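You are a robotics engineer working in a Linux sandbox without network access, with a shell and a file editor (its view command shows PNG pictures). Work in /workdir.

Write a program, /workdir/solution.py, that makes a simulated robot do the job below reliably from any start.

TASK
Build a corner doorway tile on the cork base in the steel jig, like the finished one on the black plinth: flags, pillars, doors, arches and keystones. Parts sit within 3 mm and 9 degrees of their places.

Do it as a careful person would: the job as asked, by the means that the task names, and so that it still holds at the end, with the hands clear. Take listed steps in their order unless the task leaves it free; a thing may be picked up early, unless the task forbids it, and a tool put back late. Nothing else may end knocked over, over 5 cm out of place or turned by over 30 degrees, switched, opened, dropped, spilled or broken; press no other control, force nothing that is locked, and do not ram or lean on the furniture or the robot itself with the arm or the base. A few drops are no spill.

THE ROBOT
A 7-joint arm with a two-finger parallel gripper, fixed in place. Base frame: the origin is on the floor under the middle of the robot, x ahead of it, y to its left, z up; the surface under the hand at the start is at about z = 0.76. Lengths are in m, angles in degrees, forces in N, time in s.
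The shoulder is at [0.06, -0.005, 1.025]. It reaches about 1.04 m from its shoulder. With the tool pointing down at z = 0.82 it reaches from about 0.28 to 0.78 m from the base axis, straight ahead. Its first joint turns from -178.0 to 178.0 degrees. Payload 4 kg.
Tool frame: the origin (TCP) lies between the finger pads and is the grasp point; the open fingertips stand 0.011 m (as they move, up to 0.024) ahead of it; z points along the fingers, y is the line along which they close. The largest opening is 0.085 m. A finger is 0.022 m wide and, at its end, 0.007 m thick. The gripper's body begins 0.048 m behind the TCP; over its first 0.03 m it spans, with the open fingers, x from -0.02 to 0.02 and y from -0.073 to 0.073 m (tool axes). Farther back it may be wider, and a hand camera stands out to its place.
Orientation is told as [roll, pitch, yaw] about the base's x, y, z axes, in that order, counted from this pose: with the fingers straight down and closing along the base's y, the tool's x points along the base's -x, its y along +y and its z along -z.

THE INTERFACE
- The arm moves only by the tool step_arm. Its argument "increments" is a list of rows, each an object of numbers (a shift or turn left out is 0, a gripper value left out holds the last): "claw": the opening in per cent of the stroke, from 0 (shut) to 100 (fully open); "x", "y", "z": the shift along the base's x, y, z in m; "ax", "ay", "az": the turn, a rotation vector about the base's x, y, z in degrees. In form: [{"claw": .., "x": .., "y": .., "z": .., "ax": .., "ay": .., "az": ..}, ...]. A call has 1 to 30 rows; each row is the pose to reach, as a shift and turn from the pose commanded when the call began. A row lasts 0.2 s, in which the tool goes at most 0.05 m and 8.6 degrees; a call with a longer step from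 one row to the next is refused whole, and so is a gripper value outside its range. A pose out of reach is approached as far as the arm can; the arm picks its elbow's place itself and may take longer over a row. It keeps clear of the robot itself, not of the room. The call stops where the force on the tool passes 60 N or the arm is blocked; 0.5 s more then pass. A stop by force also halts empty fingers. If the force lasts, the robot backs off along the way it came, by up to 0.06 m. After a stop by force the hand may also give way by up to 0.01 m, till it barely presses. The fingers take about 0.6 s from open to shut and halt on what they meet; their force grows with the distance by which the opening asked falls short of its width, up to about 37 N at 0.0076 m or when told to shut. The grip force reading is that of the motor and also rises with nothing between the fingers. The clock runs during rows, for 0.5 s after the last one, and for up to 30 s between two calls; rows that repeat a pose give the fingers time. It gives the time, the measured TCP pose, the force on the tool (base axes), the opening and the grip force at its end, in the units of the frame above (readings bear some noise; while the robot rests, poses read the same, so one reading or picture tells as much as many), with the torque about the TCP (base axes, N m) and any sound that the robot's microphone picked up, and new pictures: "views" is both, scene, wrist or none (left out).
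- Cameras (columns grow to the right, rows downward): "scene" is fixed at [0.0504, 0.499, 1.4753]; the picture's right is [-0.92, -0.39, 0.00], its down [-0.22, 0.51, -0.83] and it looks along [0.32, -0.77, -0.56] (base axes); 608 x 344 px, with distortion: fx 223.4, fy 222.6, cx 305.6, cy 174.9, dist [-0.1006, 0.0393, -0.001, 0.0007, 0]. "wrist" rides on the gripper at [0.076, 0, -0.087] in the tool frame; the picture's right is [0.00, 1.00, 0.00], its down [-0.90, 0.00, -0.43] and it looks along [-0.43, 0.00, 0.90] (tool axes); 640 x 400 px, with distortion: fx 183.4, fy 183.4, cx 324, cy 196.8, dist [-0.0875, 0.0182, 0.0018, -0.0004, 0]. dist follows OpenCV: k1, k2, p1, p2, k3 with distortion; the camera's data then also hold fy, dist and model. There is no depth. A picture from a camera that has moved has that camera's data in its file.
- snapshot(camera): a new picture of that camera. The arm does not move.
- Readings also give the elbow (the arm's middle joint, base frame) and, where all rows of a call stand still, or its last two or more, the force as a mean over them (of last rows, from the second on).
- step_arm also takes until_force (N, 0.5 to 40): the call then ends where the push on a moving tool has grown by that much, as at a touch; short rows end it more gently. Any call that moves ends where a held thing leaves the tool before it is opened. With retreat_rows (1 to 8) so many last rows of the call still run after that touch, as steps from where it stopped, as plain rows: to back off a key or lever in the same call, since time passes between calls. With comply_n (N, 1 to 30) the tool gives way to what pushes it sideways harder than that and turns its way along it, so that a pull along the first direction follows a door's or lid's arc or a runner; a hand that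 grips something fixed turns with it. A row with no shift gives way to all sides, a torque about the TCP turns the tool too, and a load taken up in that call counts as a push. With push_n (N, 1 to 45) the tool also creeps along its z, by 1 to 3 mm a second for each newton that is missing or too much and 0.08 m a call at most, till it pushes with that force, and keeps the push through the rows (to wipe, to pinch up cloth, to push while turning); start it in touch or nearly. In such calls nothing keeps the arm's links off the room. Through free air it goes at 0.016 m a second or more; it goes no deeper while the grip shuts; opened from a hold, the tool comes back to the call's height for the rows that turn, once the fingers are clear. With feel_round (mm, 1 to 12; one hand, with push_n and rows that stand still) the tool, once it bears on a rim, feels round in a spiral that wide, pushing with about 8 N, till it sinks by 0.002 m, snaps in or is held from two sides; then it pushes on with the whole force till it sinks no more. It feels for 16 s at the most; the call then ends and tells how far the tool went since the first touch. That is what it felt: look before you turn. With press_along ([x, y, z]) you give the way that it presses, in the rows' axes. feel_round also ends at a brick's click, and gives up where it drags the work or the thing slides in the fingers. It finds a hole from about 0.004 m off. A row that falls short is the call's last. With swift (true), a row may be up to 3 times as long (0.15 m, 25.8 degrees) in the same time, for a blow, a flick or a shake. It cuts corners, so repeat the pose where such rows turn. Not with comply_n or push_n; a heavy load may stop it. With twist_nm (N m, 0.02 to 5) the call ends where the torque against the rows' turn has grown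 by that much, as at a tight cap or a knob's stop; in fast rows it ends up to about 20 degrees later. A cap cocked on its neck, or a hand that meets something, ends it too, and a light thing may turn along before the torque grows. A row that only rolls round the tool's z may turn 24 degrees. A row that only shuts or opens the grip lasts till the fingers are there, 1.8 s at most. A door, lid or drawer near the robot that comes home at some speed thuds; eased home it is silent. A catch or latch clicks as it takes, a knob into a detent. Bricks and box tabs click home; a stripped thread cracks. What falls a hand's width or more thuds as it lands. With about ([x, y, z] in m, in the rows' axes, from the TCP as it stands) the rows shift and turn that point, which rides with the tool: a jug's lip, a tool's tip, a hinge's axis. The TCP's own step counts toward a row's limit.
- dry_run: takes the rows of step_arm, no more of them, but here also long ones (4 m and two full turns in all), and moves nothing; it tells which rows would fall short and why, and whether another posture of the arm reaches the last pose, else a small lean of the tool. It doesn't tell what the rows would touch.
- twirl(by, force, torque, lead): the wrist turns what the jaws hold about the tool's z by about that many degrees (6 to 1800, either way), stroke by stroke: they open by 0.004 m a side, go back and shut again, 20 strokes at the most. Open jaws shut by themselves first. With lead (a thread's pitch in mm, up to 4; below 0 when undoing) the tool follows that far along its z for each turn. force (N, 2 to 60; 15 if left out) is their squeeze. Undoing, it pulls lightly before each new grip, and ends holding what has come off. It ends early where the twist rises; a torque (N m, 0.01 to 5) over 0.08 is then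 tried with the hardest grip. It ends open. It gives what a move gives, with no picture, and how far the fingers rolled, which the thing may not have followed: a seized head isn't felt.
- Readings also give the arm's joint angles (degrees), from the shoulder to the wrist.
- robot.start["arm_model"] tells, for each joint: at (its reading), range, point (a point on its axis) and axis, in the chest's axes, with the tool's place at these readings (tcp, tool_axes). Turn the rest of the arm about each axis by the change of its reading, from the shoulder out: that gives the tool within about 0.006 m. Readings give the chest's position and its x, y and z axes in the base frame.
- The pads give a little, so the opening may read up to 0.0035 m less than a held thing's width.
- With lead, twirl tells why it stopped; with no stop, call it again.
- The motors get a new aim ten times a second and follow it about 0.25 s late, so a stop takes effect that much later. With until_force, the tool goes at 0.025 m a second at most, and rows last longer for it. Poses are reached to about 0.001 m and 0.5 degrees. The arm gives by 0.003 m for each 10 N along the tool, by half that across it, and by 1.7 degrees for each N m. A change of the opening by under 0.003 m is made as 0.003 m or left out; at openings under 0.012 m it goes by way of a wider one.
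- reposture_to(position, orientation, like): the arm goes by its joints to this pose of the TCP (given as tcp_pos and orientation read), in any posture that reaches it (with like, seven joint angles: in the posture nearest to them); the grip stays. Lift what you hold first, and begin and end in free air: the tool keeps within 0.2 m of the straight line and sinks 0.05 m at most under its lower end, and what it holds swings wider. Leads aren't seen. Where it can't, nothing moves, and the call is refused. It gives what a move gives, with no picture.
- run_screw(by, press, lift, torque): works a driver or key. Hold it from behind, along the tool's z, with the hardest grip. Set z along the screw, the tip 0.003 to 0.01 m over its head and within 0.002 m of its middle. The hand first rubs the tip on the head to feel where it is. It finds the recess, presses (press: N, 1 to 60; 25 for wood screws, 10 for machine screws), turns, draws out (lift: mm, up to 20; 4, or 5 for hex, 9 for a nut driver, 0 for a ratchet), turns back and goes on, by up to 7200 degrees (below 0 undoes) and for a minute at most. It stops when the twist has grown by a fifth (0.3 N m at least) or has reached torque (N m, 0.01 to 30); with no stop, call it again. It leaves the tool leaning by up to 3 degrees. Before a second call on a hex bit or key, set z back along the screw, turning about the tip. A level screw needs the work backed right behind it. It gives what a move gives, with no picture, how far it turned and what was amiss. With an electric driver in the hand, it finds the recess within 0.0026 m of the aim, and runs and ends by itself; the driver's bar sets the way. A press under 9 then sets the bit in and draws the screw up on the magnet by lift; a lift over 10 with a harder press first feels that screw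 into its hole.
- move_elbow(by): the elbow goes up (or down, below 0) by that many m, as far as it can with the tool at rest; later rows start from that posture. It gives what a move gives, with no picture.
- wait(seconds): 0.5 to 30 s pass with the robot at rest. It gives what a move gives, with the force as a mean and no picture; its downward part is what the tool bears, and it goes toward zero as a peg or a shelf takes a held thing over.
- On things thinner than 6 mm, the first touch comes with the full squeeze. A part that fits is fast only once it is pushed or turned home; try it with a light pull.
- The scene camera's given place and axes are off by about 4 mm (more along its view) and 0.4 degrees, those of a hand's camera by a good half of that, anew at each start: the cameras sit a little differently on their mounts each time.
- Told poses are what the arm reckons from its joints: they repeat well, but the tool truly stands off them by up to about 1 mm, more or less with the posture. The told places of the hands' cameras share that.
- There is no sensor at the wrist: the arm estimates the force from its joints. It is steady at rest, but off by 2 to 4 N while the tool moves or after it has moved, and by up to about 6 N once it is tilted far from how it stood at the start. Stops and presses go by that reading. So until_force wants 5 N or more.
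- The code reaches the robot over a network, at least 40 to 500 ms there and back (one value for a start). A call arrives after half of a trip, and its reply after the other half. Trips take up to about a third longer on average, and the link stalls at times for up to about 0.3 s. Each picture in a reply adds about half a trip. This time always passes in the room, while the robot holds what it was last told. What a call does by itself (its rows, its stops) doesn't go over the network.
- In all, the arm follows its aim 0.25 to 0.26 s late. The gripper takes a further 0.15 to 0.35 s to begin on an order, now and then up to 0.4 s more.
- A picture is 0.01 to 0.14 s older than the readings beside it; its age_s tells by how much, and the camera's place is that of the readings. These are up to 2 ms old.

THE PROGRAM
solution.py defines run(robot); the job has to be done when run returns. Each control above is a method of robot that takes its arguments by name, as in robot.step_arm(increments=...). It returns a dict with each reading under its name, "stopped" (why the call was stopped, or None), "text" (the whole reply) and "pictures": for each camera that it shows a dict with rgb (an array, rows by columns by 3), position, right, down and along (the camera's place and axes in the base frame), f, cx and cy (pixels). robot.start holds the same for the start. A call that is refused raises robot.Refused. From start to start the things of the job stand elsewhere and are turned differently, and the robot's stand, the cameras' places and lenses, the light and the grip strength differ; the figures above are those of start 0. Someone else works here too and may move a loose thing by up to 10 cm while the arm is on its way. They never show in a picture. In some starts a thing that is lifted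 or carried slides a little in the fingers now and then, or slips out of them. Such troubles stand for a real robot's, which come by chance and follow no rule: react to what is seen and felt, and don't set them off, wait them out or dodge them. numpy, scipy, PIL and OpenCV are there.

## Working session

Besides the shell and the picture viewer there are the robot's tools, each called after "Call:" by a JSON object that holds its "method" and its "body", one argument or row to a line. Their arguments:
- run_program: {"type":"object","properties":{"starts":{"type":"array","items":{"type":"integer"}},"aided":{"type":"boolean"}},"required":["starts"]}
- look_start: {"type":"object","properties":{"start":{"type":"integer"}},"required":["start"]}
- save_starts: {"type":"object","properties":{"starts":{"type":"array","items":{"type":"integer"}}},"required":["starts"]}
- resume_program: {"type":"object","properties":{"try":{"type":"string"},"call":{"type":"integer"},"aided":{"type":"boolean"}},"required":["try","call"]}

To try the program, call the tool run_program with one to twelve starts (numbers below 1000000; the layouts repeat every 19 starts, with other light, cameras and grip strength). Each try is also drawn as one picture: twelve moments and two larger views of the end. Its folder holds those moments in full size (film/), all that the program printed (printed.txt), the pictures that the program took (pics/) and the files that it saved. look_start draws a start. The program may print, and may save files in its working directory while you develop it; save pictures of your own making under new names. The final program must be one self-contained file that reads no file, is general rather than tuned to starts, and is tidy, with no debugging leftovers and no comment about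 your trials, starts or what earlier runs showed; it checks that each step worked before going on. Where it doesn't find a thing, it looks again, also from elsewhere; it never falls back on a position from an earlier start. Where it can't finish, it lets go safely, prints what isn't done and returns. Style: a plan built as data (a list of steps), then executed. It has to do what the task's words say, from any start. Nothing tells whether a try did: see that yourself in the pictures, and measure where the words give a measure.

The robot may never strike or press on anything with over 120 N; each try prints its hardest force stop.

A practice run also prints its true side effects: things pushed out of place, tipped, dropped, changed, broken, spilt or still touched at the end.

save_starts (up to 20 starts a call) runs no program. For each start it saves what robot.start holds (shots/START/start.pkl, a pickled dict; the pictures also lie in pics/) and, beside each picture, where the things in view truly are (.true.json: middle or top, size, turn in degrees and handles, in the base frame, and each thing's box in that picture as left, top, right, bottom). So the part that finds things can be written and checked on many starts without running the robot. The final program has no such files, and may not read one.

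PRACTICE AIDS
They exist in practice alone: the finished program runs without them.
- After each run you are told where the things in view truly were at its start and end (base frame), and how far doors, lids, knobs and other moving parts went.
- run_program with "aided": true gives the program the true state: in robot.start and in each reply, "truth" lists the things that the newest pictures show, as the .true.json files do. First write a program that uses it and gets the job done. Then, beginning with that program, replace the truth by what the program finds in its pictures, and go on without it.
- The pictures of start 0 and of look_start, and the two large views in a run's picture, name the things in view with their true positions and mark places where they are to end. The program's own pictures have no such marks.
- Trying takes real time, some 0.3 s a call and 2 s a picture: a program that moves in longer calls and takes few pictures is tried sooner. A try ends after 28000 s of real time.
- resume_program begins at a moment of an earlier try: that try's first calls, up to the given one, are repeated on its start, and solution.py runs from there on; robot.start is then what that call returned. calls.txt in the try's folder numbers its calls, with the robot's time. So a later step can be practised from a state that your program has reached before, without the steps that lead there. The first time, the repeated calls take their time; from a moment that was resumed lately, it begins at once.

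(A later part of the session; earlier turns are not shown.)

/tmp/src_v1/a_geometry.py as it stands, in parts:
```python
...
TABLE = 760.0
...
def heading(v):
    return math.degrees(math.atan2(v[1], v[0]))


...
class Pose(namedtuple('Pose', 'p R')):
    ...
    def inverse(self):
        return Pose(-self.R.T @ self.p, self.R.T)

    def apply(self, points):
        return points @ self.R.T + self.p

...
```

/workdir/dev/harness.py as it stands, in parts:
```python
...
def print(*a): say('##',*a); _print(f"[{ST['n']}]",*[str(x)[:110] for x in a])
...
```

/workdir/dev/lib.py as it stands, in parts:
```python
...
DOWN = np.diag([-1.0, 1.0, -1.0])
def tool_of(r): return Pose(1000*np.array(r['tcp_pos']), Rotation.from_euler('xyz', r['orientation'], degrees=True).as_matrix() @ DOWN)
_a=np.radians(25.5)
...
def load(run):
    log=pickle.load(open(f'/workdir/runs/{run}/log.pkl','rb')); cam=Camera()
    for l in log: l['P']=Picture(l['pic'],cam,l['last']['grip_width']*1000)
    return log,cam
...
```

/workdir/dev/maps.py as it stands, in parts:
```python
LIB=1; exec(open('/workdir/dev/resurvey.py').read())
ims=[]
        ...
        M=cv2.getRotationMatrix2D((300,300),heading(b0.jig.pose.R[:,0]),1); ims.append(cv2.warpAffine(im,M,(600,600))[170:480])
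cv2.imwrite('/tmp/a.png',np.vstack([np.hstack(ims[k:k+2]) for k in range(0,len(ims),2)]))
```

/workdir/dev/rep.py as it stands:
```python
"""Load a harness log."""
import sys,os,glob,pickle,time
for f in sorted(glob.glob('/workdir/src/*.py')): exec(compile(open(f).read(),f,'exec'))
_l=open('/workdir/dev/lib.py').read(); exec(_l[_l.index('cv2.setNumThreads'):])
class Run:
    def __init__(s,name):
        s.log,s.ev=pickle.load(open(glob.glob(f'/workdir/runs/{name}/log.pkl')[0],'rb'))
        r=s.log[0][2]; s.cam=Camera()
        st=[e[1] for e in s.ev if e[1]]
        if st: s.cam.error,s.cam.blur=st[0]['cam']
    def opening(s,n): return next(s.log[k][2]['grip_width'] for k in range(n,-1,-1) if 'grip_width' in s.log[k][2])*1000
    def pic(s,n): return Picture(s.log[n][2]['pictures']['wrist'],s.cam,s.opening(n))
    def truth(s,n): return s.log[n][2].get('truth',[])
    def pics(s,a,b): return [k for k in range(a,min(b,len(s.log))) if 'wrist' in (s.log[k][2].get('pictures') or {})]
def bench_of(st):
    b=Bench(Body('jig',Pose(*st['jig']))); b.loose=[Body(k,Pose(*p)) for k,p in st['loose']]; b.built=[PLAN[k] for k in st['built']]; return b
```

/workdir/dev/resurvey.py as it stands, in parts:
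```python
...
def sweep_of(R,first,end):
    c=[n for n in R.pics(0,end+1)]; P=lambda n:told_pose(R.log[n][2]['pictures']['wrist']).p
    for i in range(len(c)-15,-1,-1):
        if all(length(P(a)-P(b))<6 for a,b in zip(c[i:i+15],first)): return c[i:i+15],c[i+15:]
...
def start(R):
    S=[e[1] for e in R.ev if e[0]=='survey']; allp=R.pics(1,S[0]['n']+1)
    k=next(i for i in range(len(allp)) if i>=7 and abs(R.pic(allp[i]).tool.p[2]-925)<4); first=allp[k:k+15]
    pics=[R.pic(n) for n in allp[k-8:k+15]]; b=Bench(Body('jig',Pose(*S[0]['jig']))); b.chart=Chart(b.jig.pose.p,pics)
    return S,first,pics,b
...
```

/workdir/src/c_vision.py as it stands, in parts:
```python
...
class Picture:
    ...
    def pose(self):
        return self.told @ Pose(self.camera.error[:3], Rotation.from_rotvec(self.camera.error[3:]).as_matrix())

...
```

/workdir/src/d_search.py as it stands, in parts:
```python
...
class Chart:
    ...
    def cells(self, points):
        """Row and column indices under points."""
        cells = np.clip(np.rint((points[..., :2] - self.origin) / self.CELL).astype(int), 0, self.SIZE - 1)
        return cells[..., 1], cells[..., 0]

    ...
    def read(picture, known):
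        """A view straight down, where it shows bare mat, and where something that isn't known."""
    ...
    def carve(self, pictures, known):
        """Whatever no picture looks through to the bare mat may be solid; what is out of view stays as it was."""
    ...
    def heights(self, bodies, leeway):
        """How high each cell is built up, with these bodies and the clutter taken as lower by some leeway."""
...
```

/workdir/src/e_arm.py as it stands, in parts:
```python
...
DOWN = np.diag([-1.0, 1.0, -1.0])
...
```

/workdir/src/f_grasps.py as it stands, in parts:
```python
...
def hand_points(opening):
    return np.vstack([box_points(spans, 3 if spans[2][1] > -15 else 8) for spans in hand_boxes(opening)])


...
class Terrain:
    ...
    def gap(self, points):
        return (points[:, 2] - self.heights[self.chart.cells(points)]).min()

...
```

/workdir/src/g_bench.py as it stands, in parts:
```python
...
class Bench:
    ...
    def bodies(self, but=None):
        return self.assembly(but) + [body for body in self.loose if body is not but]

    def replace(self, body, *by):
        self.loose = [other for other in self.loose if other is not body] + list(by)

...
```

Call:
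{"method": "run_program", "body": {
  "starts": [306,307,309,310,311,312,313,315],
  "aided": true
}}

```text
start 306: the program ran to its end; ended at 695 s after 383 calls; force stops 0; side effects: none; picture: runs/017_start306/film.png
truly, at the start (base frame, m): holed floor flag middle [0.356, -0.612, 0.764], turned 57.0 degrees; holed floor flag middle [0.206, -0.648, 0.764], turned -3.0 degrees; holed floor flag middle [0.294, -0.478, 0.764], turned -90.0 degrees; plain floor flag middle [0.132, -0.407, 0.764], turned -107.0 degrees; corner pillar middle [-0.186, -0.417, 0.798], turned -101.0 degrees; door jamb middle [0.013, -0.539, 0.788], turned -44.0 degrees; door jamb middle [0.224, -0.527, 0.788], turned -150.0 degrees; plank door middle [-0.104, -0.505, 0.795], turned 172.0 degrees; plank door middle [-0.098, -0.464, 0.795], turned 172.0 degrees; stone arch middle [0.001, -0.398, 0.774], turned -46.0 degrees; stone arch middle [0.069, -0.392, 0.774], turned 116.0 degrees; ochre keystone middle [0.215, -0.588, 0.768], turned 110.0 degrees; ochre keystone middle [0.298, -0.552, 0.768], turned -63.0 degrees; slotted parts holder middle [-0.101, -0.484, 0.769], turned 172.0 degrees; single doorway tile middle [-0.225, -0.63, 0.789], turned -180.0 degrees; grey floor tile middle [-0.31, -0.63, 0.764], turned -175.0 degrees
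truly, at the end (base frame, m): holed floor flag middle [0.139, -0.544, 0.776], turned 178.0 degrees; holed floor flag middle [0.101, -0.544, 0.776], turned 90.0 degrees; holed floor flag middle [0.139, -0.506, 0.776], turned -90.0 degrees; plain floor flag middle [0.101, -0.506, 0.776], turned -180.0 degrees; corner pillar middle [0.149, -0.554, 0.819], turned -180.0 degrees; door jamb middle [0.149, -0.497, 0.809], turned 90.0 degrees; door jamb middle [0.092, -0.553, 0.809], turned 179.0 degrees; plank door middle [0.12, -0.554, 0.811], turned 180.0 degrees; stone arch middle [0.149, -0.517, 0.843], turned 90.0 degrees; stone arch middle [0.112, -0.553, 0.843], turned 179.0 degrees; ochre keystone middle [0.12, -0.553, 0.853], turned 180.0 degrees; ochre keystone middle [0.15, -0.525, 0.853], turned -90.0 degrees; steel tile jig middle [0.12, -0.525, 0.777], turned -180.0 degrees; slotted parts holder middle [-0.101, -0.483, 0.769], turned 173.0 degrees; rough plaster cast middle [0.1, -0.66, 0.766], turned -180.0 degrees; stirring rod middle [0.025, -0.715, 0.763], turned -90.0 degrees
[383] The tile is built.
calls 383 sim 694s real 1076s cpu 138s feels 1

start 307: the program ran to its end; ended at 889 s after 508 calls; force stops 0; side effects: none; picture: runs/017_start307/film.png
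truly, at the start (base frame, m): holed floor flag middle [0.556, -0.18, 0.764], turned 38.0 degrees; holed floor flag middle [0.464, -0.203, 0.764], turned -60.0 degrees; holed floor flag middle [0.299, -0.276, 0.764], turned -88.0 degrees; plain floor flag middle [0.606, -0.252, 0.764], turned -3.0 degrees; corner pillar middle [0.405, -0.16, 0.798], turned 176.0 degrees; door jamb middle [0.147, -0.41, 0.788], turned -73.0 degrees; door jamb middle [0.225, -0.288, 0.788], turned -95.0 degrees; plank door middle [0.228, -0.477, 0.795], turned -155.0 degrees; plank door middle [0.21, -0.439, 0.795], turned -155.0 degrees; stone arch middle [0.503, -0.083, 0.774], turned 19.0 degrees; stone arch middle [0.322, -0.399, 0.774], turned -126.0 degrees; ochre keystone middle [0.231, -0.366, 0.768], turned 165.0 degrees; ochre keystone middle [0.649, -0.209, 0.768], turned 130.0 degrees; steel tile jig middle [0.421, -0.322, 0.777], turned -135.0 degrees; slotted parts holder middle [0.219, -0.458, 0.769], turned -155.0 degrees; rough plaster cast middle [0.502, -0.431, 0.766], turned -135.0 degrees
truly, at the end (base frame, m): holed floor flag middle [0.448, -0.321, 0.776], turned -135.0 degrees; holed floor flag middle [0.421, -0.349, 0.776], turned 135.0 degrees; holed floor flag middle [0.421, -0.294, 0.776], turned -45.0 degrees; plain floor flag middle [0.394, -0.321, 0.776], turned -135.0 degrees; corner pillar middle [0.462, -0.322, 0.819], turned -136.0 degrees; door jamb middle [0.421, -0.281, 0.809], turned 135.0 degrees; door jamb middle [0.421, -0.362, 0.809], turned -135.0 degrees; plank door middle [0.441, -0.301, 0.811], turned -45.0 degrees; plank door middle [0.441, -0.342, 0.811], turned -135.0 degrees; stone arch middle [0.436, -0.295, 0.843], turned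 135.0 degrees; stone arch middle [0.435, -0.347, 0.843], turned -135.0 degrees; ochre keystone middle [0.441, -0.341, 0.853], turned -135.0 degrees; ochre keystone middle [0.442, -0.3, 0.853], turned 135.0 degrees; steel tile jig middle [0.421, -0.321, 0.777], turned -135.0 degrees; slotted parts holder middle [0.22, -0.461, 0.769], turned -154.0 degrees; rough plaster cast middle [0.502, -0.431, 0.766], turned -135.0 degrees
[295] second door: stopped in row 5: the held thing left the tool; the commanded pose is now the measured one
[508] The tile is built.
calls 508 sim 889s real 1156s cpu 115s feels 1

start 309: the program ran to its end; ended at 996 s after 598 calls; force stops 0; side effects: none; picture: runs/017_start309/film.png
truly, at the start (base frame, m): holed floor flag middle [0.457, -0.651, 0.764], turned -7.0 degrees; holed floor flag middle [0.361, -0.643, 0.764], turned -161.0 degrees; holed floor flag middle [0.382, -0.435, 0.764], turned -99.0 degrees; plain floor flag middle [0.424, -0.56, 0.764], turned -107.0 degrees; corner pillar middle [0.01, -0.405, 0.798], turned -155.0 degrees; door jamb middle [-0.101, -0.361, 0.788], turned -178.0 degrees; door jamb middle [0.122, -0.375, 0.788], turned -70.0 degrees; plank door middle [0.046, -0.51, 0.795], turned 144.0 degrees; plank door middle [0.071, -0.477, 0.795], turned 144.0 degrees; stone arch middle [0.231, -0.401, 0.774], turned 163.0 degrees; stone arch middle [0.07, -0.378, 0.774], turned -102.0 degrees; ochre keystone middle [0.16, -0.414, 0.768], turned 76.0 degrees; ochre keystone middle [0.478, -0.592, 0.768], turned -136.0 degrees; steel tile jig middle [0.27, -0.525, 0.777], turned 180.0 degrees; slotted parts holder middle [0.058, -0.494, 0.769], turned 144.0 degrees; rough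 plaster cast middle [0.25, -0.66, 0.766], turned 180.0 degrees
truly, at the end (base frame, m): holed floor flag middle [0.289, -0.544, 0.776], turned 180.0 degrees; holed floor flag middle [0.289, -0.507, 0.776], turned -90.0 degrees; holed floor flag middle [0.25, -0.544, 0.776], turned 90.0 degrees; plain floor flag middle [0.251, -0.506, 0.776], turned -180.0 degrees; corner pillar middle [0.298, -0.554, 0.819], turned -180.0 degrees; door jamb middle [0.299, -0.497, 0.809], turned 90.0 degrees; door jamb middle [0.241, -0.554, 0.809], turned -180.0 degrees; plank door middle [0.299, -0.525, 0.811], turned 89.0 degrees; plank door middle [0.269, -0.554, 0.811], turned 180.0 degrees; stone arch middle [0.262, -0.554, 0.843], turned -180.0 degrees; stone arch middle [0.299, -0.518, 0.843], turned 89.0 degrees; ochre keystone middle [0.27, -0.554, 0.853], turned 180.0 degrees; ochre keystone middle [0.299, -0.526, 0.853], turned -91.0 degrees; steel tile jig middle [0.27, -0.525, 0.777], turned 180.0 degrees; slotted parts holder middle [0.058, -0.493, 0.769], turned 143.0 degrees; rough plaster cast middle [0.25, -0.66, 0.766], turned 180.0 degrees
[371] first keystone: the keystone is not where it was
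[449] second keystone: the fingers met something at the keystone
[503] second keystone: the fingers met something at the keystone
[598] The tile is built.
calls 598 sim 996s real 1268s cpu 140s feels 1

start 310: the program ran to its end; ended at 807 s after 474 calls; force stops 0; side effects: none; picture: runs/017_start310/film.png
truly, at the start (base frame, m): holed floor flag middle [0.428, -0.386, 0.764], turned -133.0 degrees; holed floor flag middle [0.215, -0.401, 0.764], turned -167.0 degrees; holed floor flag middle [0.28, -0.391, 0.764], turned -123.0 degrees; plain floor flag middle [0.36, -0.408, 0.764], turned -6.0 degrees; corner pillar middle [0.429, -0.562, 0.798], turned 61.0 degrees; door jamb middle [-0.088, -0.406, 0.788], turned 163.0 degrees; door jamb middle [0.358, -0.499, 0.788], turned 129.0 degrees; plank door middle [0.043, -0.55, 0.795], turned 170.0 degrees; plank door middle [0.05, -0.509, 0.795], turned 170.0 degrees; stone arch middle [0.089, -0.437, 0.774], turned -20.0 degrees; stone arch middle [0.105, -0.389, 0.774], turned -177.0 degrees; ochre keystone middle [0.49, -0.505, 0.768], turned 172.0 degrees; ochre keystone middle [0.366, -0.351, 0.768], turned 57.0 degrees; steel tile jig middle [0.27, -0.525, 0.777], turned 180.0 degrees; finished sample tile middle [0.575, -0.505, 0.818], turned 180.0 degrees; rough plaster cast middle [0.25, -0.66, 0.766], turned 180.0 degrees
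truly, at the end (base frame, m): holed floor flag middle [0.288, -0.544, 0.776], turned -178.0 degrees; holed floor flag middle [0.289, -0.506, 0.776], turned -90.0 degrees; holed floor flag middle [0.251, -0.544, 0.776], turned 90.0 degrees; plain floor flag middle [0.251, -0.507, 0.776], turned -179.0 degrees; corner pillar middle [0.298, -0.554, 0.819], turned 179.0 degrees; door jamb middle [0.242, -0.554, 0.809], turned -179.0 degrees; door jamb middle [0.298, -0.497, 0.809], turned 90.0 degrees; plank door middle [0.299, -0.525, 0.811], turned 90.0 degrees; plank door middle [0.27, -0.554, 0.811], turned 180.0 degrees; stone arch middle [0.262, -0.554, 0.843], turned 180.0 degrees; stone arch middle [0.298, -0.518, 0.843], turned 90.0 degrees; ochre keystone middle [0.299, -0.526, 0.853], turned -90.0 degrees; ochre keystone middle [0.27, -0.554, 0.853], turned 0.0 degrees; steel tile jig middle [0.27, -0.525, 0.777], turned 180.0 degrees; slotted parts holder middle [0.047, -0.529, 0.769], turned 170.0 degrees; rough plaster cast middle [0.25, -0.66, 0.766], turned 180.0 degrees
[380] second keystone: the fingers met something at the keystone
[474] The tile is built.
calls 474 sim 807s real 1107s cpu 109s feels 3

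start 311: the program ran to its end; ended at 784 s after 457 calls; force stops 0; side effects: none; picture: runs/017_start311/film.png
truly, at the start (base frame, m): holed floor flag middle [0.33, -0.447, 0.764], turned -155.0 degrees; holed floor flag middle [0.327, -0.615, 0.764], turned -3.0 degrees; holed floor flag middle [0.264, -0.406, 0.764], turned -124.0 degrees; plain floor flag middle [0.403, -0.546, 0.764], turned 152.0 degrees; corner pillar middle [-0.047, -0.59, 0.798], turned 131.0 degrees; door jamb middle [0.404, -0.402, 0.788], turned 106.0 degrees; door jamb middle [0.201, -0.408, 0.788], turned -152.0 degrees; plank door middle [-0.027, -0.509, 0.795], turned 155.0 degrees; plank door middle [-0.009, -0.471, 0.795], turned 155.0 degrees; stone arch middle [0.082, -0.444, 0.774], turned -85.0 degrees; stone arch middle [0.072, -0.522, 0.774], turned -138.0 degrees; ochre keystone middle [0.135, -0.425, 0.768], turned 170.0 degrees; ochre keystone middle [0.446, -0.656, 0.768], turned -156.0 degrees; steel tile jig middle [0.22, -0.525, 0.777], turned 180.0 degrees; finished sample tile middle [0.525, -0.505, 0.818], turned 180.0 degrees; rough plaster cast middle [0.2, -0.66, 0.766], turned 180.0 degrees
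truly, at the end (base frame, m): holed floor flag middle [0.239, -0.506, 0.776], turned -90.0 degrees; holed floor flag middle [0.239, -0.544, 0.776], turned -180.0 degrees; holed floor flag middle [0.201, -0.544, 0.776], turned 90.0 degrees; plain floor flag middle [0.201, -0.506, 0.776], turned -180.0 degrees; corner pillar middle [0.248, -0.553, 0.819], turned -180.0 degrees; door jamb middle [0.249, -0.496, 0.809], turned 90.0 degrees; door jamb middle [0.192, -0.554, 0.809], turned 180.0 degrees; plank door middle [0.22, -0.553, 0.811], turned 179.0 degrees; stone arch middle [0.249, -0.516, 0.843], turned 90.0 degrees; stone arch middle [0.212, -0.554, 0.843], turned 180.0 degrees; ochre keystone middle [0.221, -0.555, 0.853], turned -180.0 degrees; ochre keystone middle [0.249, -0.524, 0.854], turned 90.0 degrees; steel tile jig middle [0.22, -0.525, 0.777], turned 180.0 degrees; slotted parts holder middle [-0.018, -0.49, 0.769], turned 156.0 degrees; rough plaster cast middle [0.2, -0.66, 0.766], turned 180.0 degrees; stirring rod middle [0.125, -0.715, 0.763], turned -90.0 degrees
[270] second door: stopped in row 5: the held thing left the tool; the commanded pose is now the measured one
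[457] The tile is built.
calls 457 sim 784s real 1172s cpu 112s feels 3

start 312: the program ran to its end; ended at 670 s after 391 calls; force stops 0; side effects: none; picture: runs/017_start312/film.png
truly, at the start (base frame, m): holed floor flag middle [0.611, -0.221, 0.764], turned 152.0 degrees; holed floor flag middle [0.378, -0.452, 0.764], turned -14.0 degrees; holed floor flag middle [0.671, -0.302, 0.764], turned -146.0 degrees; plain floor flag middle [0.52, -0.114, 0.764], turned 92.0 degrees; corner pillar middle [0.218, -0.44, 0.798], turned 53.0 degrees; door jamb middle [0.409, -0.196, 0.788], turned 136.0 degrees; door jamb middle [0.19, -0.396, 0.788], turned 42.0 degrees; plank door middle [0.339, -0.364, 0.795], turned -119.0 degrees; plank door middle [0.302, -0.343, 0.795], turned -119.0 degrees; stone arch middle [0.316, -0.481, 0.774], turned 165.0 degrees; stone arch middle [0.344, -0.233, 0.774], turned -2.0 degrees; ochre keystone middle [0.545, -0.201, 0.768], turned 14.0 degrees; ochre keystone middle [0.409, -0.39, 0.768], turned -164.0 degrees; steel tile jig middle [0.492, -0.322, 0.777], turned -135.0 degrees; slotted parts holder middle [0.32, -0.353, 0.769], turned -119.0 degrees; rough plaster cast middle [0.573, -0.431, 0.766], turned -135.0 degrees
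truly, at the end (base frame, m): holed floor flag middle [0.492, -0.348, 0.776], turned 134.0 degrees; holed floor flag middle [0.492, -0.295, 0.776], turned -45.0 degrees; holed floor flag middle [0.519, -0.321, 0.776], turned -135.0 degrees; plain floor flag middle [0.465, -0.322, 0.776], turned -135.0 degrees; corner pillar middle [0.532, -0.322, 0.819], turned -135.0 degrees; door jamb middle [0.492, -0.362, 0.809], turned -135.0 degrees; door jamb middle [0.492, -0.281, 0.809], turned 135.0 degrees; plank door middle [0.512, -0.342, 0.811], turned -135.0 degrees; plank door middle [0.512, -0.302, 0.811], turned -45.0 degrees; stone arch middle [0.507, -0.296, 0.843], turned 135.0 degrees; stone arch middle [0.507, -0.347, 0.843], turned -135.0 degrees; ochre keystone middle [0.512, -0.302, 0.853], turned -46.0 degrees; ochre keystone middle [0.512, -0.342, 0.853], turned -135.0 degrees; steel tile jig middle [0.492, -0.322, 0.777], turned -135.0 degrees; slotted parts holder middle [0.32, -0.353, 0.769], turned -118.0 degrees; rough plaster cast middle [0.573, -0.431, 0.766], turned -135.0 degrees
[391] The tile is built.
calls 391 sim 670s real 1034s cpu 104s feels 4

start 313: the program ran to its end; ended at 710 s after 413 calls; force stops 0; side effects: none; picture: runs/017_start313/film.png
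truly, at the start (base frame, m): holed floor flag middle [0.322, -0.534, 0.764], turned 78.0 degrees; holed floor flag middle [0.322, -0.455, 0.764], turned -52.0 degrees; holed floor flag middle [0.405, -0.497, 0.764], turned -166.0 degrees; plain floor flag middle [0.433, -0.7, 0.764], turned 142.0 degrees; corner pillar middle [-0.132, -0.501, 0.798], turned -55.0 degrees; door jamb middle [0.395, -0.615, 0.788], turned -80.0 degrees; door jamb middle [0.123, -0.492, 0.788], turned 148.0 degrees; plank door middle [-0.02, -0.569, 0.795], turned 176.0 degrees; plank door middle [-0.017, -0.528, 0.795], turned 176.0 degrees; stone arch middle [0.154, -0.423, 0.774], turned 42.0 degrees; stone arch middle [0.037, -0.452, 0.774], turned -126.0 degrees; ochre keystone middle [0.219, -0.467, 0.768], turned 168.0 degrees; ochre keystone middle [0.317, -0.612, 0.768], turned 50.0 degrees; slotted parts holder middle [-0.018, -0.549, 0.769], turned 176.0 degrees; single doorway tile middle [-0.125, -0.68, 0.789], turned 180.0 degrees; grey floor tile middle [-0.21, -0.68, 0.764], turned -175.0 degrees
truly, at the end (base frame, m): holed floor flag middle [0.2, -0.594, 0.776], turned 90.0 degrees; holed floor flag middle [0.239, -0.556, 0.776], turned -90.0 degrees; holed floor flag middle [0.239, -0.594, 0.776], turned 179.0 degrees; plain floor flag middle [0.201, -0.556, 0.776], turned 180.0 degrees; corner pillar middle [0.248, -0.604, 0.819], turned 180.0 degrees; door jamb middle [0.248, -0.547, 0.809], turned 91.0 degrees; door jamb middle [0.192, -0.603, 0.809], turned 180.0 degrees; plank door middle [0.22, -0.603, 0.811], turned 179.0 degrees; plank door middle [0.249, -0.575, 0.811], turned -90.0 degrees; stone arch middle [0.212, -0.604, 0.843], turned -180.0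 degrees; stone arch middle [0.249, -0.567, 0.843], turned 90.0 degrees; ochre keystone middle [0.22, -0.604, 0.853], turned -180.0 degrees; ochre keystone middle [0.249, -0.575, 0.853], turned 90.0 degrees; steel tile jig middle [0.22, -0.575, 0.777], turned 180.0 degrees; slotted parts holder middle [-0.018, -0.549, 0.769], turned 176.0 degrees; rough plaster cast middle [0.2, -0.71, 0.766], turned 180.0 degrees
[413] The tile is built.
calls 413 sim 710s real 974s cpu 100s feels 1

start 315: the program ran to its end; ended at 815 s after 503 calls; force stops 0; side effects: none; picture: runs/017_start315/film.png
truly, at the start (base frame, m): holed floor flag middle [0.481, -0.187, 0.764], turned 14.0 degrees; holed floor flag middle [0.421, -0.282, 0.764], turned 116.0 degrees; holed floor flag middle [0.646, -0.299, 0.764], turned 0.0 degrees; plain floor flag middle [0.754, -0.248, 0.764], turned 33.0 degrees; corner pillar middle [0.72, -0.305, 0.798], turned -113.0 degrees; door jamb middle [0.384, -0.412, 0.788], turned -25.0 degrees; door jamb middle [0.28, -0.45, 0.788], turned -139.0 degrees; plank door middle [0.39, -0.543, 0.795], turned -162.0 degrees; plank door middle [0.377, -0.503, 0.795], turned -162.0 degrees; stone arch middle [0.256, -0.63, 0.774], turned 122.0 degrees; stone arch middle [0.218, -0.499, 0.774], turned -94.0 degrees; ochre keystone middle [0.323, -0.387, 0.768], turned 41.0 degrees; ochre keystone middle [0.443, -0.224, 0.768], turned 146.0 degrees; slotted parts holder middle [0.383, -0.523, 0.769], turned -162.0 degrees
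truly, at the end (base frame, m): holed floor flag middle [0.527, -0.33, 0.776], turned -45.0 degrees; holed floor flag middle [0.527, -0.384, 0.776], turned 135.0 degrees; holed floor flag middle [0.554, -0.357, 0.776], turned -134.0 degrees; plain floor flag middle [0.5, -0.357, 0.776], turned -135.0 degrees; corner pillar middle [0.567, -0.357, 0.819], turned -135.0 degrees; door jamb middle [0.527, -0.398, 0.809], turned -134.0 degrees; door jamb middle [0.527, -0.317, 0.809], turned 136.0 degrees; plank door middle [0.547, -0.337, 0.811], turned 135.0 degrees; plank door middle [0.546, -0.377, 0.811], turned -135.0 degrees; stone arch middle [0.542, -0.331, 0.843], turned 135.0 degrees; stone arch middle [0.541, -0.383, 0.843], turned -135.0 degrees; ochre keystone middle [0.547, -0.336, 0.853], turned 135.0 degrees; ochre keystone middle [0.547, -0.377, 0.853], turned -136.0 degrees; steel tile jig middle [0.527, -0.357, 0.777], turned -135.0 degrees; slotted parts holder middle [0.383, -0.523, 0.769], turned -163.0 degrees; rough plaster cast middle [0.608, -0.467, 0.766], turned -135.0 degrees
[254] second jamb: stopped in row 20: the held thing left the tool; the commanded pose is now the measured one
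[503] The tile is built.
calls 503 sim 815s real 1274s cpu 246s feels 2
```

View /workdir/runs/017_start311/film.png

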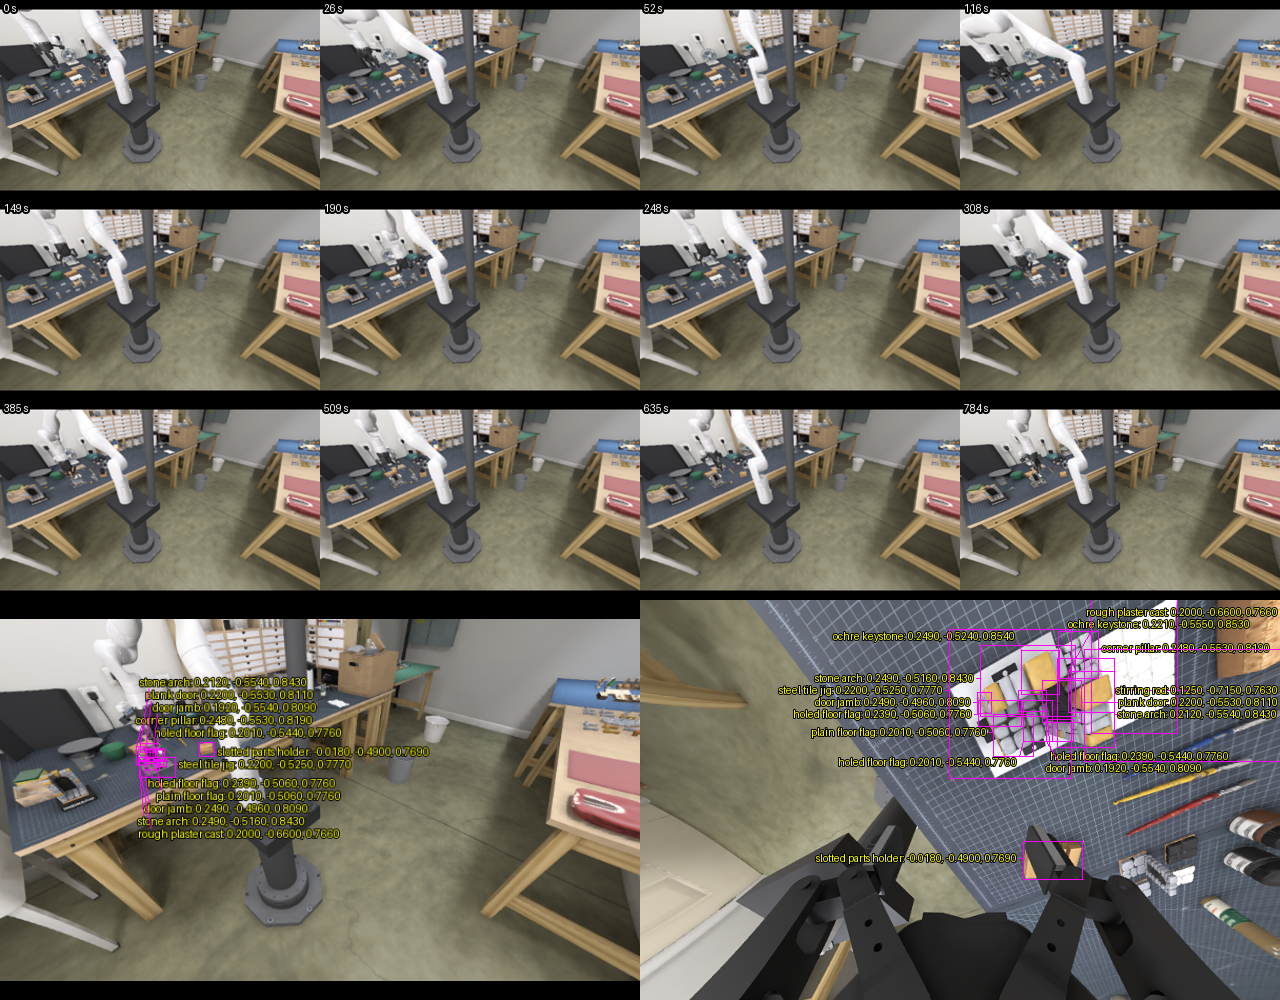

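```bash
cd /workdir; for s in 309 310; do echo == $s; grep -v "sits\|  jig" runs/017_start$s/diag.txt | sed -n '/first keystone/,$p' | cut -c1-210; done; for s in 307 311; do echo == $s; grep -v "sits\|  jig" runs/017_start$s/diag.txt | sed -n '/== second door/,/== first arch/p' | cut -c1-210; done
```

```text
== 309
[365 652s] == first keystone 0.1s at [ 110. -110.    8.] r 427 up [0. 0. 1.] slack 7 direct
[371 661s]   examine q 0.51 moved [-0.7  0.5  0. ] 0.1 truth d [-30.1  64.2   0. ] yaw -7.3 tilt 0
[371 661s] ## first keystone: the keystone is not where it was
[411 710s]   suspects [ 140. -175.    9.] [-192.  117.    7.] [-1. 37. 34.] [-45. -20.  15.] [-49.  26.  13.] [ -5. -30.  23.]
[411 710s]     id keystone q 0.87 g 5713 [ 140. -174.    8.] [0. 0. 1.]
[411 710s] survey 17s cpu missing [] built 11 cam [ 1.8 -1.7  3.3 -0.1 -0.1  0.1] 0.95 []
[411 710s] == first keystone 0.2s at [ 140. -174.    8.] r 358 up [0. 0. 1.] slack 7 direct
[418 735s]   examine q 0.84 moved [-0.1  0.6  0. ] 0.3 truth d [-0.7  0.3  0. ] yaw 1.0 tilt 0
[424 741s]   took w 21.2 hold-nominal [ 0.2  0.  -1. ]
[426 747s]   hold same [0. 0.] 0.0 to seat [ 0.5 -0.2 28.5] truth d [-0.2  0.2  0.4] yaw 0.0 tilt 1
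[436 762s] == second keystone 1.0s at [-209.   67.    8.] r 726 up [0. 0. 1.] slack 4 turn: close [0. 1. 0.] slants 20 20 -> up [0. 0. 1.] at [-150.  -30.    8.]
[444 773s]   examine q 0.81 moved [-0.2  0.1  0. ] 0.5 truth d [-1.   0.3  0. ] yaw 179.5 tilt 0
[449 779s] ## second keystone: the fingers met something at the keystone
[490 834s] survey 6s cpu missing [] built 12 cam [ 1.8 -1.7  3.3 -0.1 -0.1  0.1] 0.95 []
[490 834s] == second keystone 0.4s at [-209.   66.    8.] r 726 up [0. 0. 1.] slack 4 turn: close [0. 1. 0.] slants 20 20 -> up [0. 0. 1.] at [-150.  -30.    8.]
[498 849s]   examine q 0.82 moved [-0.2 -0.   0. ] 0.4 truth d [-1.   0.2  0. ] yaw 179.4 tilt 0
[503 854s] ## second keystone: the fingers met something at the keystone
[545 911s] survey 8s cpu missing [] built 12 cam [ 1.8 -1.7  3.3 -0.1 -0.1  0.1] 0.95 []
[545 911s] == second keystone 0.4s at [-209.   67.    8.] r 726 up [0. 0. 1.] slack 4 turn: close [0. 1. 0.] slants 20 20 -> up [0. 0. 1.] at [-150.  -30.    8.]
[553 928s]   examine q 0.82 moved [-0.  -0.1  0. ] 0.5 truth d [-1.1  0.3  0. ] yaw 179.6 tilt 0
[557 933s]   took w 20.8 hold-nominal [-0.3  0.   0.4]
[559 937s]   hold same [ 0. -0.] -0.0 to seat [122.6  29.8 -58.1] truth d [-0.6  0.6  0.2] yaw 179.9 tilt 0
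[563 943s] == second keystone 0.1s at [-150.  -30.    8.] r 613 up [0. 0. 1.] slack 7 direct
[570 952s]   examine q 0.85 moved [-0.3  0.4  0. ] 0.1 truth d [-1.2  0.3  0. ] yaw -179.9 tilt 0
[576 960s]   took w 21.2 hold-nominal [-0.6  0.  -0.1]
[578 964s]   hold same [0. 0.] -0.0 to seat [ 0.3  0.5 29.1] truth d [-0.3  0.2  1.2] yaw 179.2 tilt 0
[598 996s] ## The tile is built.
== 310
[348 619s] == first keystone 0.1s at [ -97. -174.    8.] r 467 up [0. 0. 1.] slack 7 direct
[354 630s]   examine q 0.81 moved [ 0.2 -0.1  0. ] 0.2 truth d [-0.2  1.3  0. ] yaw -179.3 tilt 0
[357 634s]   took w 21.2 hold-nominal [-0.4  0.   0.4]
[359 640s]   hold same [ 0. -0.] 0.0 to seat [ 0.1 -0.9 28.8] truth d [0.1 0.6 0.3] yaw -179.6 tilt 0
[369 656s] == second keystone 0.1s at [-221.  -20.    8.] r 664 up [0. 0. 1.] slack 4 direct
[375 665s]   examine q 0.77 moved [-0.4  0.2  0. ] 0.2 truth d [-0.3  0.4  0. ] yaw -179.1 tilt 0
[380 671s] ## second keystone: the fingers met something at the keystone
[420 724s] survey 7s cpu missing [] built 12 cam [ 3.7  2.7 -0.4 -0.1  0.2  0.1] 0.65 []
[420 724s] == second keystone 0.3s at [-221.  -20.    8.] r 664 up [0. 0. 1.] slack 7 turn: close [0. 1. 0.] slants 0 0 -> up [0. 0. 1.] at [-150.  -59.    8.]
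[426 740s]   examine q 0.79 moved [-0.4  0.1  0. ] 0.4 truth d [-0.1  0.4  0. ] yaw -179.2 tilt 0
[432 747s]   took w 20.9 hold-nominal [-0.4  0.  -0.9]
[434 751s]   hold same [-0.  0.] -0.0 to seat [121.8  59.3 -71.4] truth d [-0.   0.7  1.2] yaw 179.9 tilt 0
[438 756s] == second keystone 0.1s at [-150.  -59.    8.] r 589 up [0. 0. 1.] slack 7 direct
[445 764s]   examine q 0.79 moved [0.5 0.1 0. ] 0.0 truth d [-0.1  0.1  0. ] yaw 180.0 tilt 0
[451 771s]   took w 21.2 hold-nominal [-0.4  0.   1.2]
[453 775s]   hold same [ 0. -0.] -0.0 to seat [-0.1  0.4 28.5] truth d [-0.1  0.5  0.9] yaw 179.6 tilt 0
[474 807s] ## The tile is built.
== 307
[285 503s] == second door 0.1s at [247. -26.  35.] r 505 up [0. 0. 1.] slack 7 direct
[291 513s]   examine q 0.56 moved [1.3 0.2 0. ] 1.1 truth d [-0.6 -0.3  0.5] yaw 178.4 tilt 0
[294 517s]   took w 5.9 hold-nominal [ 0.4  0.  -0.2]
[295 519s] ## second door: stopped in row 5: the held thing left the tool; the commanded pose is now the measured one
[335 575s] survey 9s cpu missing [] built 8 cam [ 0.1  0.9 -0.6  0.   0.1  0.2] 0.95 []
[335 575s] == second door 0.1s at [249. -24.  35.] r 508 up [0. 0. 1.] slack 7 direct
[341 592s]   examine q 0.51 moved [ 1.5 -0.7  0. ] 0.4 truth d [-1.2  0.3  0.6] yaw 179.7 tilt 5
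[346 598s]   took w 5.9 hold-nominal [-0.3  0.  -0.3]
[348 606s]   hold same [-0.  0.] -0.0 to seat [ 0.   0.5 92.9] truth d [ 1.  -0.8  0.4] yaw -179.8 tilt 0
[360 630s] == first arch 0.1s at [124. -15.  13.] r 476 up [0. 0. 1.] slack 7 direct
== 311
[258 445s] == second door 0.1s at [247. -16.  35.] r 515 up [0. 0. 1.] slack 7 direct
[264 456s]   examine q 0.56 moved [ 0.4 -0.4  0. ] 1.2 truth d [ 0.2 -1.4  0.5] yaw 0.4 tilt 0
[269 462s]   took w 6.1 hold-nominal [-0.3  0.   0.4]
[270 464s] ## second door: stopped in row 5: the held thing left the tool; the commanded pose is now the measured one
[310 515s] survey 8s cpu missing [] built 8 cam [-0.4 -0.9 -2.1  0.1  0.1  0. ] 0.65 []
[310 515s] == second door 0.1s at [247. -15.  35.] r 515 up [0. 0. 1.] slack 7 direct
[316 530s]   examine q 0.54 moved [ 0.4 -0.5  0. ] 0.5 truth d [ 0.4 -1.3  0.6] yaw -0.5 tilt 0
[320 535s]   took w 6.1 hold-nominal [-0.3  0.  -0. ]
[322 542s]   hold same [0. 0.] 0.0 to seat [ 0.4  0.1 92.9] truth d [ 0.7 -0.1  0.7] yaw 0.6 tilt 0
[335 564s] == first arch 0.1s at [147.  -3.  14.] r 520 up [0. 0. 1.] slack 7 direct
```

```bash
cd /workdir; export OMP_NUM_THREADS=1 OPENBLAS_NUM_THREADS=1; cat > /tmp/t2.py <<'E'
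LIB=1; exec(open('/workdir/dev/resurvey.py').read())
ims=[]
for name,n in (('017_start309',449),('017_start309',503),('017_start310',380)):
    R=Run(name); S,first,pics,b=start(R); b0=bench_of(S[0]); ch=b.chart; ch.carve(pics,b0.bodies())
    r=R.log[n][2]; print(r['text'][:400].replace('\n',' | '))
    tool=Pose(np.array(r['tcp_pos'])*1000,Rotation.from_euler('xyz',r['orientation'],degrees=True).as_matrix()@DOWN); pts=tool.apply(hand_points(round(r['grip_width']*1000)))
    c=ch.clutter[ch.cells(pts)]; gap=pts[:,2]-TABLE-c; k=np.argsort(gap)[:4]
    print(name,'tcp',b.jig.pose.inverse().apply(tool.p).round(),'x axis',(b.jig.pose.R.T@tool.R[:,0]).round(2),'z',(b.jig.pose.R.T@tool.R[:,2]).round(2))
    for i in k: print('  gap',gap[i].round(1),'clutter',c[i],'tool',tool.inverse().apply(pts[i]).round(),'jig',b.jig.pose.inverse().apply(pts[i]).round())
    im=cv2.applyColorMap(np.uint8(np.clip(ch.heights(b0.bodies(),0)-TABLE,0,160)*1.5),cv2.COLORMAP_JET); im[ch.cells(pts[gap<0])]=255
    M=cv2.getRotationMatrix2D((300,300),heading(b0.jig.pose.R[:,0]),1); ims.append(cv2.resize(cv2.warpAffine(im,M,(600,600))[240:373,90:250],(480,400),interpolation=0))
    ims.append(R.log[R.pics(0,n)[-1]][2]['pictures']['wrist']['rgb'][...,::-1])
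cv2.imwrite('/tmp/a.png',np.vstack([np.hstack(ims[k:k+2]) for k in (0,4)]))
E
python3 /tmp/t2.py
```

```text
time_s: 779.0 | tcp_pos: [0.4798, -0.5961, 0.8139] | orientation: [-1.4, 18.2, 44.5] | ft_force: [0.2, -0.7, 2.9] | torque: [0.03, -0.09, -0.07] | grip_width: 0.028 | gripper_force: 0.2 | joint angles: [-42.0, 72.9, 28.0, 26.4, -8.7, 79.9, -83.9] | elbow: [0.3561, -0.2741, 1.1459] | joints allow a turn about the tool's z of: [90.0, -270.0] | chest position: [0.0001, -0.0001, 1.0248] | chest axes: [[1.0, 0.0, 0.0001], [
017_start309 tcp [-209.   70.   54.] x axis [0.68 0.67 0.31] z [ 0.21  0.24 -0.95]
  gap 14.6 clutter 21.0 tool [ 11. -19.  23.] jig [-211.   96.   36.]
  gap 14.7 clutter 21.0 tool [ 11. -21.  23.] jig [-212.   98.   36.]
  gap 17.3 clutter 21.0 tool [ 11. -19.  20.] jig [-211.   96.   38.]
  gap 17.4 clutter 21.0 tool [ 11. -22.  20.] jig [-213.   98.   38.]
time_s: 854.4 | tcp_pos: [0.4832, -0.5942, 0.8135] | orientation: [-1.2, 18.4, 44.7] | ft_force: [0.5, 0.7, 1.8] | torque: [-0.11, 0.07, -0.09] | grip_width: 0.028 | gripper_force: 0.0 | joint angles: [-39.9, 74.2, 38.8, 25.6, -19.1, 81.3, -81.5] | elbow: [0.3669, -0.2659, 1.1359] | joints allow a turn about the tool's z of: [90.0, -260.0] | chest position: [0.0001, -0.0001, 1.0249] | chest axes: [[1.0, 0.0, 0.0], [0.0
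017_start309 tcp [-213.   68.   54.] x axis [0.67 0.67 0.32] z [ 0.21  0.24 -0.95]
  gap 15.6 clutter 128.0 tool [ -38.    8. -108.] jig [-255.   12.  144.]
  gap 20.2 clutter 15.0 tool [ 11. -16.  23.] jig [-212.   93.   35.]
  gap 20.3 clutter 15.0 tool [ 11. -21.  23.] jig [-216.   96.   35.]
  gap 22.7 clutter 128.0 tool [ -38.    8. -115.] jig [-257.   10.  151.]
time_s: 671.2 | tcp_pos: [0.4908, -0.5058, 0.7915] | orientation: [0.0, -0.3, -8.6] | ft_force: [-0.5, -0.7, 0.8] | torque: [0.2, -0.27, -0.13] | grip_width: 0.0281 | gripper_force: 0.1 | joint angles: [-41.3, 63.1, 23.5, 50.8, -22.5, 69.5, -128.0] | elbow: [0.339, -0.2531, 1.2131] | joints allow a turn about the tool's z of: [50.0, -330.0] | chest position: [0.0, -0.0, 1.025] | chest axes: [[1.0, 0.0, 0.0], [0.0, 1.0,
017_start310 tcp [-221.  -21.   32.] x axis [ 0.99 -0.15 -0.01] z [-0.01  0.   -1.  ]
  gap -18.3 clutter 128.0 tool [-38. -23. -78.] jig [-255.    8.  110.]
  gap -10.8 clutter 128.0 tool [-38. -23. -85.] jig [-255.    8.  117.]
  gap -7.3 clutter 117.0 tool [-38.  -8. -78.] jig [-257.   -7.  110.]
  gap -3.4 clutter 128.0 tool [-38. -23. -93.] jig [-255.    8.  125.]
```

View /tmp/a.png

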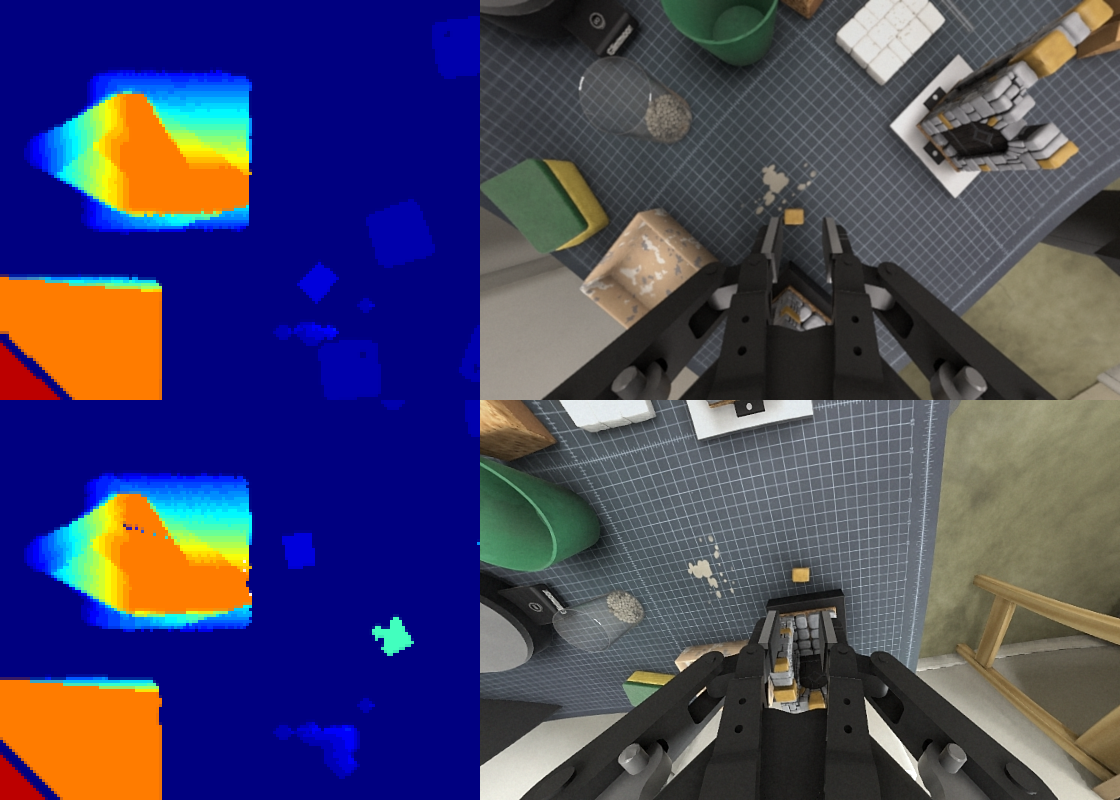

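```bash
cd /workdir; export OMP_NUM_THREADS=1 OPENBLAS_NUM_THREADS=1; cat > /tmp/t2.py <<'E'
LIB=1; exec(open('/workdir/dev/resurvey.py').read())
for name,n in (('017_start309',449),('017_start309',503),('017_start309',556),('017_start310',380)):
    R=Run(name); print(name)
    for k in range(n-4,n+2):
        f,kw,r=R.log[k]
        if f=='step_arm': print(' ',k,len(kw['increments']),np.round([kw['increments'][-1].get(a,0)*1000 for a in 'xyz'],1),kw.get('until_force'),r['tcp_pos'],r['orientation'],r['ft_force'],r['torque'],r['stopped'],r['joint angles'][2:4])
    print([t for t in R.truth(R.pics(0,n)[-1]) if 'sample' in t['name']][:1])
E
python3 /tmp/t2.py | cut -c1-330
```

```text
017_start309
  445 4 [  5.3  -8.2 -63.1] None [0.4785, -0.5936, 0.8136] [-0.5, 19.0, 44.5] [-2.3, 3.2, 11.6] [0.24, -0.69, 0.4] None [28.5, 24.7]
  446 1 [-0.3  0.9 -6. ] None [0.4792, -0.5941, 0.8138] [-1.0, 19.3, 44.6] [-4.6, 3.8, 17.0] [0.58, -1.07, 0.35] None [28.6, 26.2]
  447 1 [-1.   1.4 -6.2] None [0.4793, -0.5949, 0.8136] [-0.7, 18.9, 44.6] [-6.1, 5.2, 23.7] [0.71, -1.38, 0.44] None [28.4, 24.3]
  448 1 [-1.1  2.2 -6. ] None [0.4788, -0.5951, 0.814] [-0.5, 19.2, 44.4] [-10.2, 6.1, 30.9] [0.99, -2.39, 0.84] None [28.6, 23.4]
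  449 6 [ -0.6   2.4 -25.3] 7 [0.4798, -0.5961, 0.8139] [-1.4, 18.2, 44.5] [0.2, -0.7, 2.9] [0.03, -0.09, -0.07] stopped in row 3: the force on the tool changed by as much as was asked; the commanded pose now lies on the row's line, as far along as the tool got [28.0, 26.4]
  450 4 [ 0.   0.  76.2] None [0.4796, -0.595, 0.8885] [-1.0, 18.8, 44.4] [-0.1, 0.3, 1.5] [-0.07, 0.1, -0.06] None [28.3, 14.2]
[{'name': 'finished sample tile', 'centre': [0.575, -0.505, 0.818], 'size': [0.104, 0.104, 0.115], 'yaw': 180.0, 'tilt': 0, 'foot_top_z': [0.76, 0.875]}]
017_start309
  499 4 [  5.3  -7.8 -68.3] None [0.4816, -0.5911, 0.814] [-0.4, 19.2, 44.6] [-4.0, 2.9, 10.7] [0.27, -0.9, 0.28] None [39.6, 24.7]
  500 1 [-1.2  0.5 -6.4] None [0.4821, -0.591, 0.8138] [-0.5, 19.1, 44.9] [-2.4, 4.3, 17.2] [0.4, -0.98, 0.3] None [39.5, 25.3]
  501 1 [-1.7  0.4 -6.2] None [0.4821, -0.5911, 0.8138] [-0.7, 19.2, 44.7] [-2.4, 2.9, 23.3] [0.85, -1.22, 0.44] None [39.5, 25.8]
  502 1 [-1.7  0.5 -6.2] None [0.482, -0.592, 0.8137] [-0.7, 19.1, 44.5] [-4.3, 4.7, 31.0] [1.22, -1.86, 0.39] None [39.4, 24.7]
  503 4 [ -1.6   1.4 -19.5] 7 [0.4832, -0.5942, 0.8135] [-1.2, 18.4, 44.7] [0.5, 0.7, 1.8] [-0.11, 0.07, -0.09] stopped in row 3: the force on the tool changed by as much as was asked; the commanded pose now lies on the row's line, as far along as the tool got [38.8, 25.6]
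  504 4 [ 0.   0.  76.6] None [0.4836, -0.5929, 0.8894] [-0.9, 19.2, 44.7] [-0.8, -0.1, 2.5] [-0.04, -0.11, -0.09] None [39.0, 12.0]
[{'name': 'finished sample tile', 'centre': [0.575, -0.505, 0.818], 'size': [0.104, 0.104, 0.115], 'yaw': 180.0, 'tilt': 0, 'foot_top_z': [0.76, 0.875]}]
017_start309
  552 6 [-48.  -74.1 -60.7] None [0.4741, -0.5961, 0.863] [0.2, 19.9, 43.7] [1.3, -0.1, 1.7] [-0.14, 0.06, 0.03] None [31.9, 15.0]
  554 3 [ -0.5  -0.2 -56. ] None [0.4735, -0.5974, 0.8082] [0.1, 19.9, 44.2] [-1.3, -0.9, 1.2] [0.12, -0.16, -0.16] None [31.5, 23.5]
  555 1 [ 0.6  0.5 -0.6] None [0.474, -0.5966, 0.8074] [-0.3, 20.1, 44.6] [-0.7, 0.0, 2.8] [-0.07, -0.1, -0.05] None [31.5, 26.0]
  556 4 [  0.1  -0.3 -18.7] 7 [0.4731, -0.5976, 0.7892] [0.1, 19.6, 44.1] [-0.9, -1.7, 4.8] [0.09, -0.11, -0.1] None [31.2, 24.7]
  557 1 [0 0 0] None [0.4736, -0.5969, 0.7891] [0.3, 19.6, 44.1] [-1.6, 0.5, 4.1] [-0.06, -0.12, 0.07] None [31.2, 24.2]
[{'name': 'finished sample tile', 'centre': [0.577, -0.504, 0.818], 'size': [0.104, 0.104, 0.115], 'yaw': 180.0, 'tilt': 0, 'foot_top_z': [0.76, 0.875]}]
017_start310
  376 5 [  0.2  -0.1 -99.5] None [0.491, -0.5047, 0.8052] [0.2, -0.2, -8.7] [0.1, -0.2, 0.3] [0.36, -0.08, -0.02] None [23.5, 49.9]
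  377 1 [-0.2 -0.4  0.1] None [0.4905, -0.5058, 0.8056] [0.2, -0.2, -8.8] [0.8, -1.3, 0.3] [0.43, -0.09, -0.21] None [23.5, 49.7]
  378 1 [ 0.3  0.7 -0.3] None [0.4913, -0.5046, 0.8051] [-0.2, 0.3, -9.2] [0.1, -1.0, 0.6] [0.21, -0.12, -0.11] None [24.0, 49.8]
  379 1 [-0.5 -0.5  0.2] None [0.4904, -0.5045, 0.8051] [-0.2, -0.2, -9.2] [-0.8, -0.5, -0.3] [0.15, -0.15, -0.11] None [23.8, 50.8]
  380 4 [  0.4  -0.6 -17.2] 7 [0.4908, -0.5058, 0.7915] [0.0, -0.3, -8.6] [-0.5, -0.7, 0.8] [0.2, -0.27, -0.13] stopped in row 4: the force on the tool changed by as much as was asked; the commanded pose now lies on the row's line, as far along as the tool got [23.5, 50.8]
  381 5 [ 0.   0.  98.5] None [0.491, -0.5058, 0.8893] [0.1, -0.1, -8.6] [0.6, -0.1, -1.3] [0.17, -0.03, -0.1] None [24.8, 42.9]
[{'name': 'finished sample tile', 'centre': [0.575, -0.505, 0.818], 'size': [0.104, 0.104, 0.115], 'yaw': 180.0, 'tilt': 0, 'foot_top_z': [0.76, 0.875]}]
```

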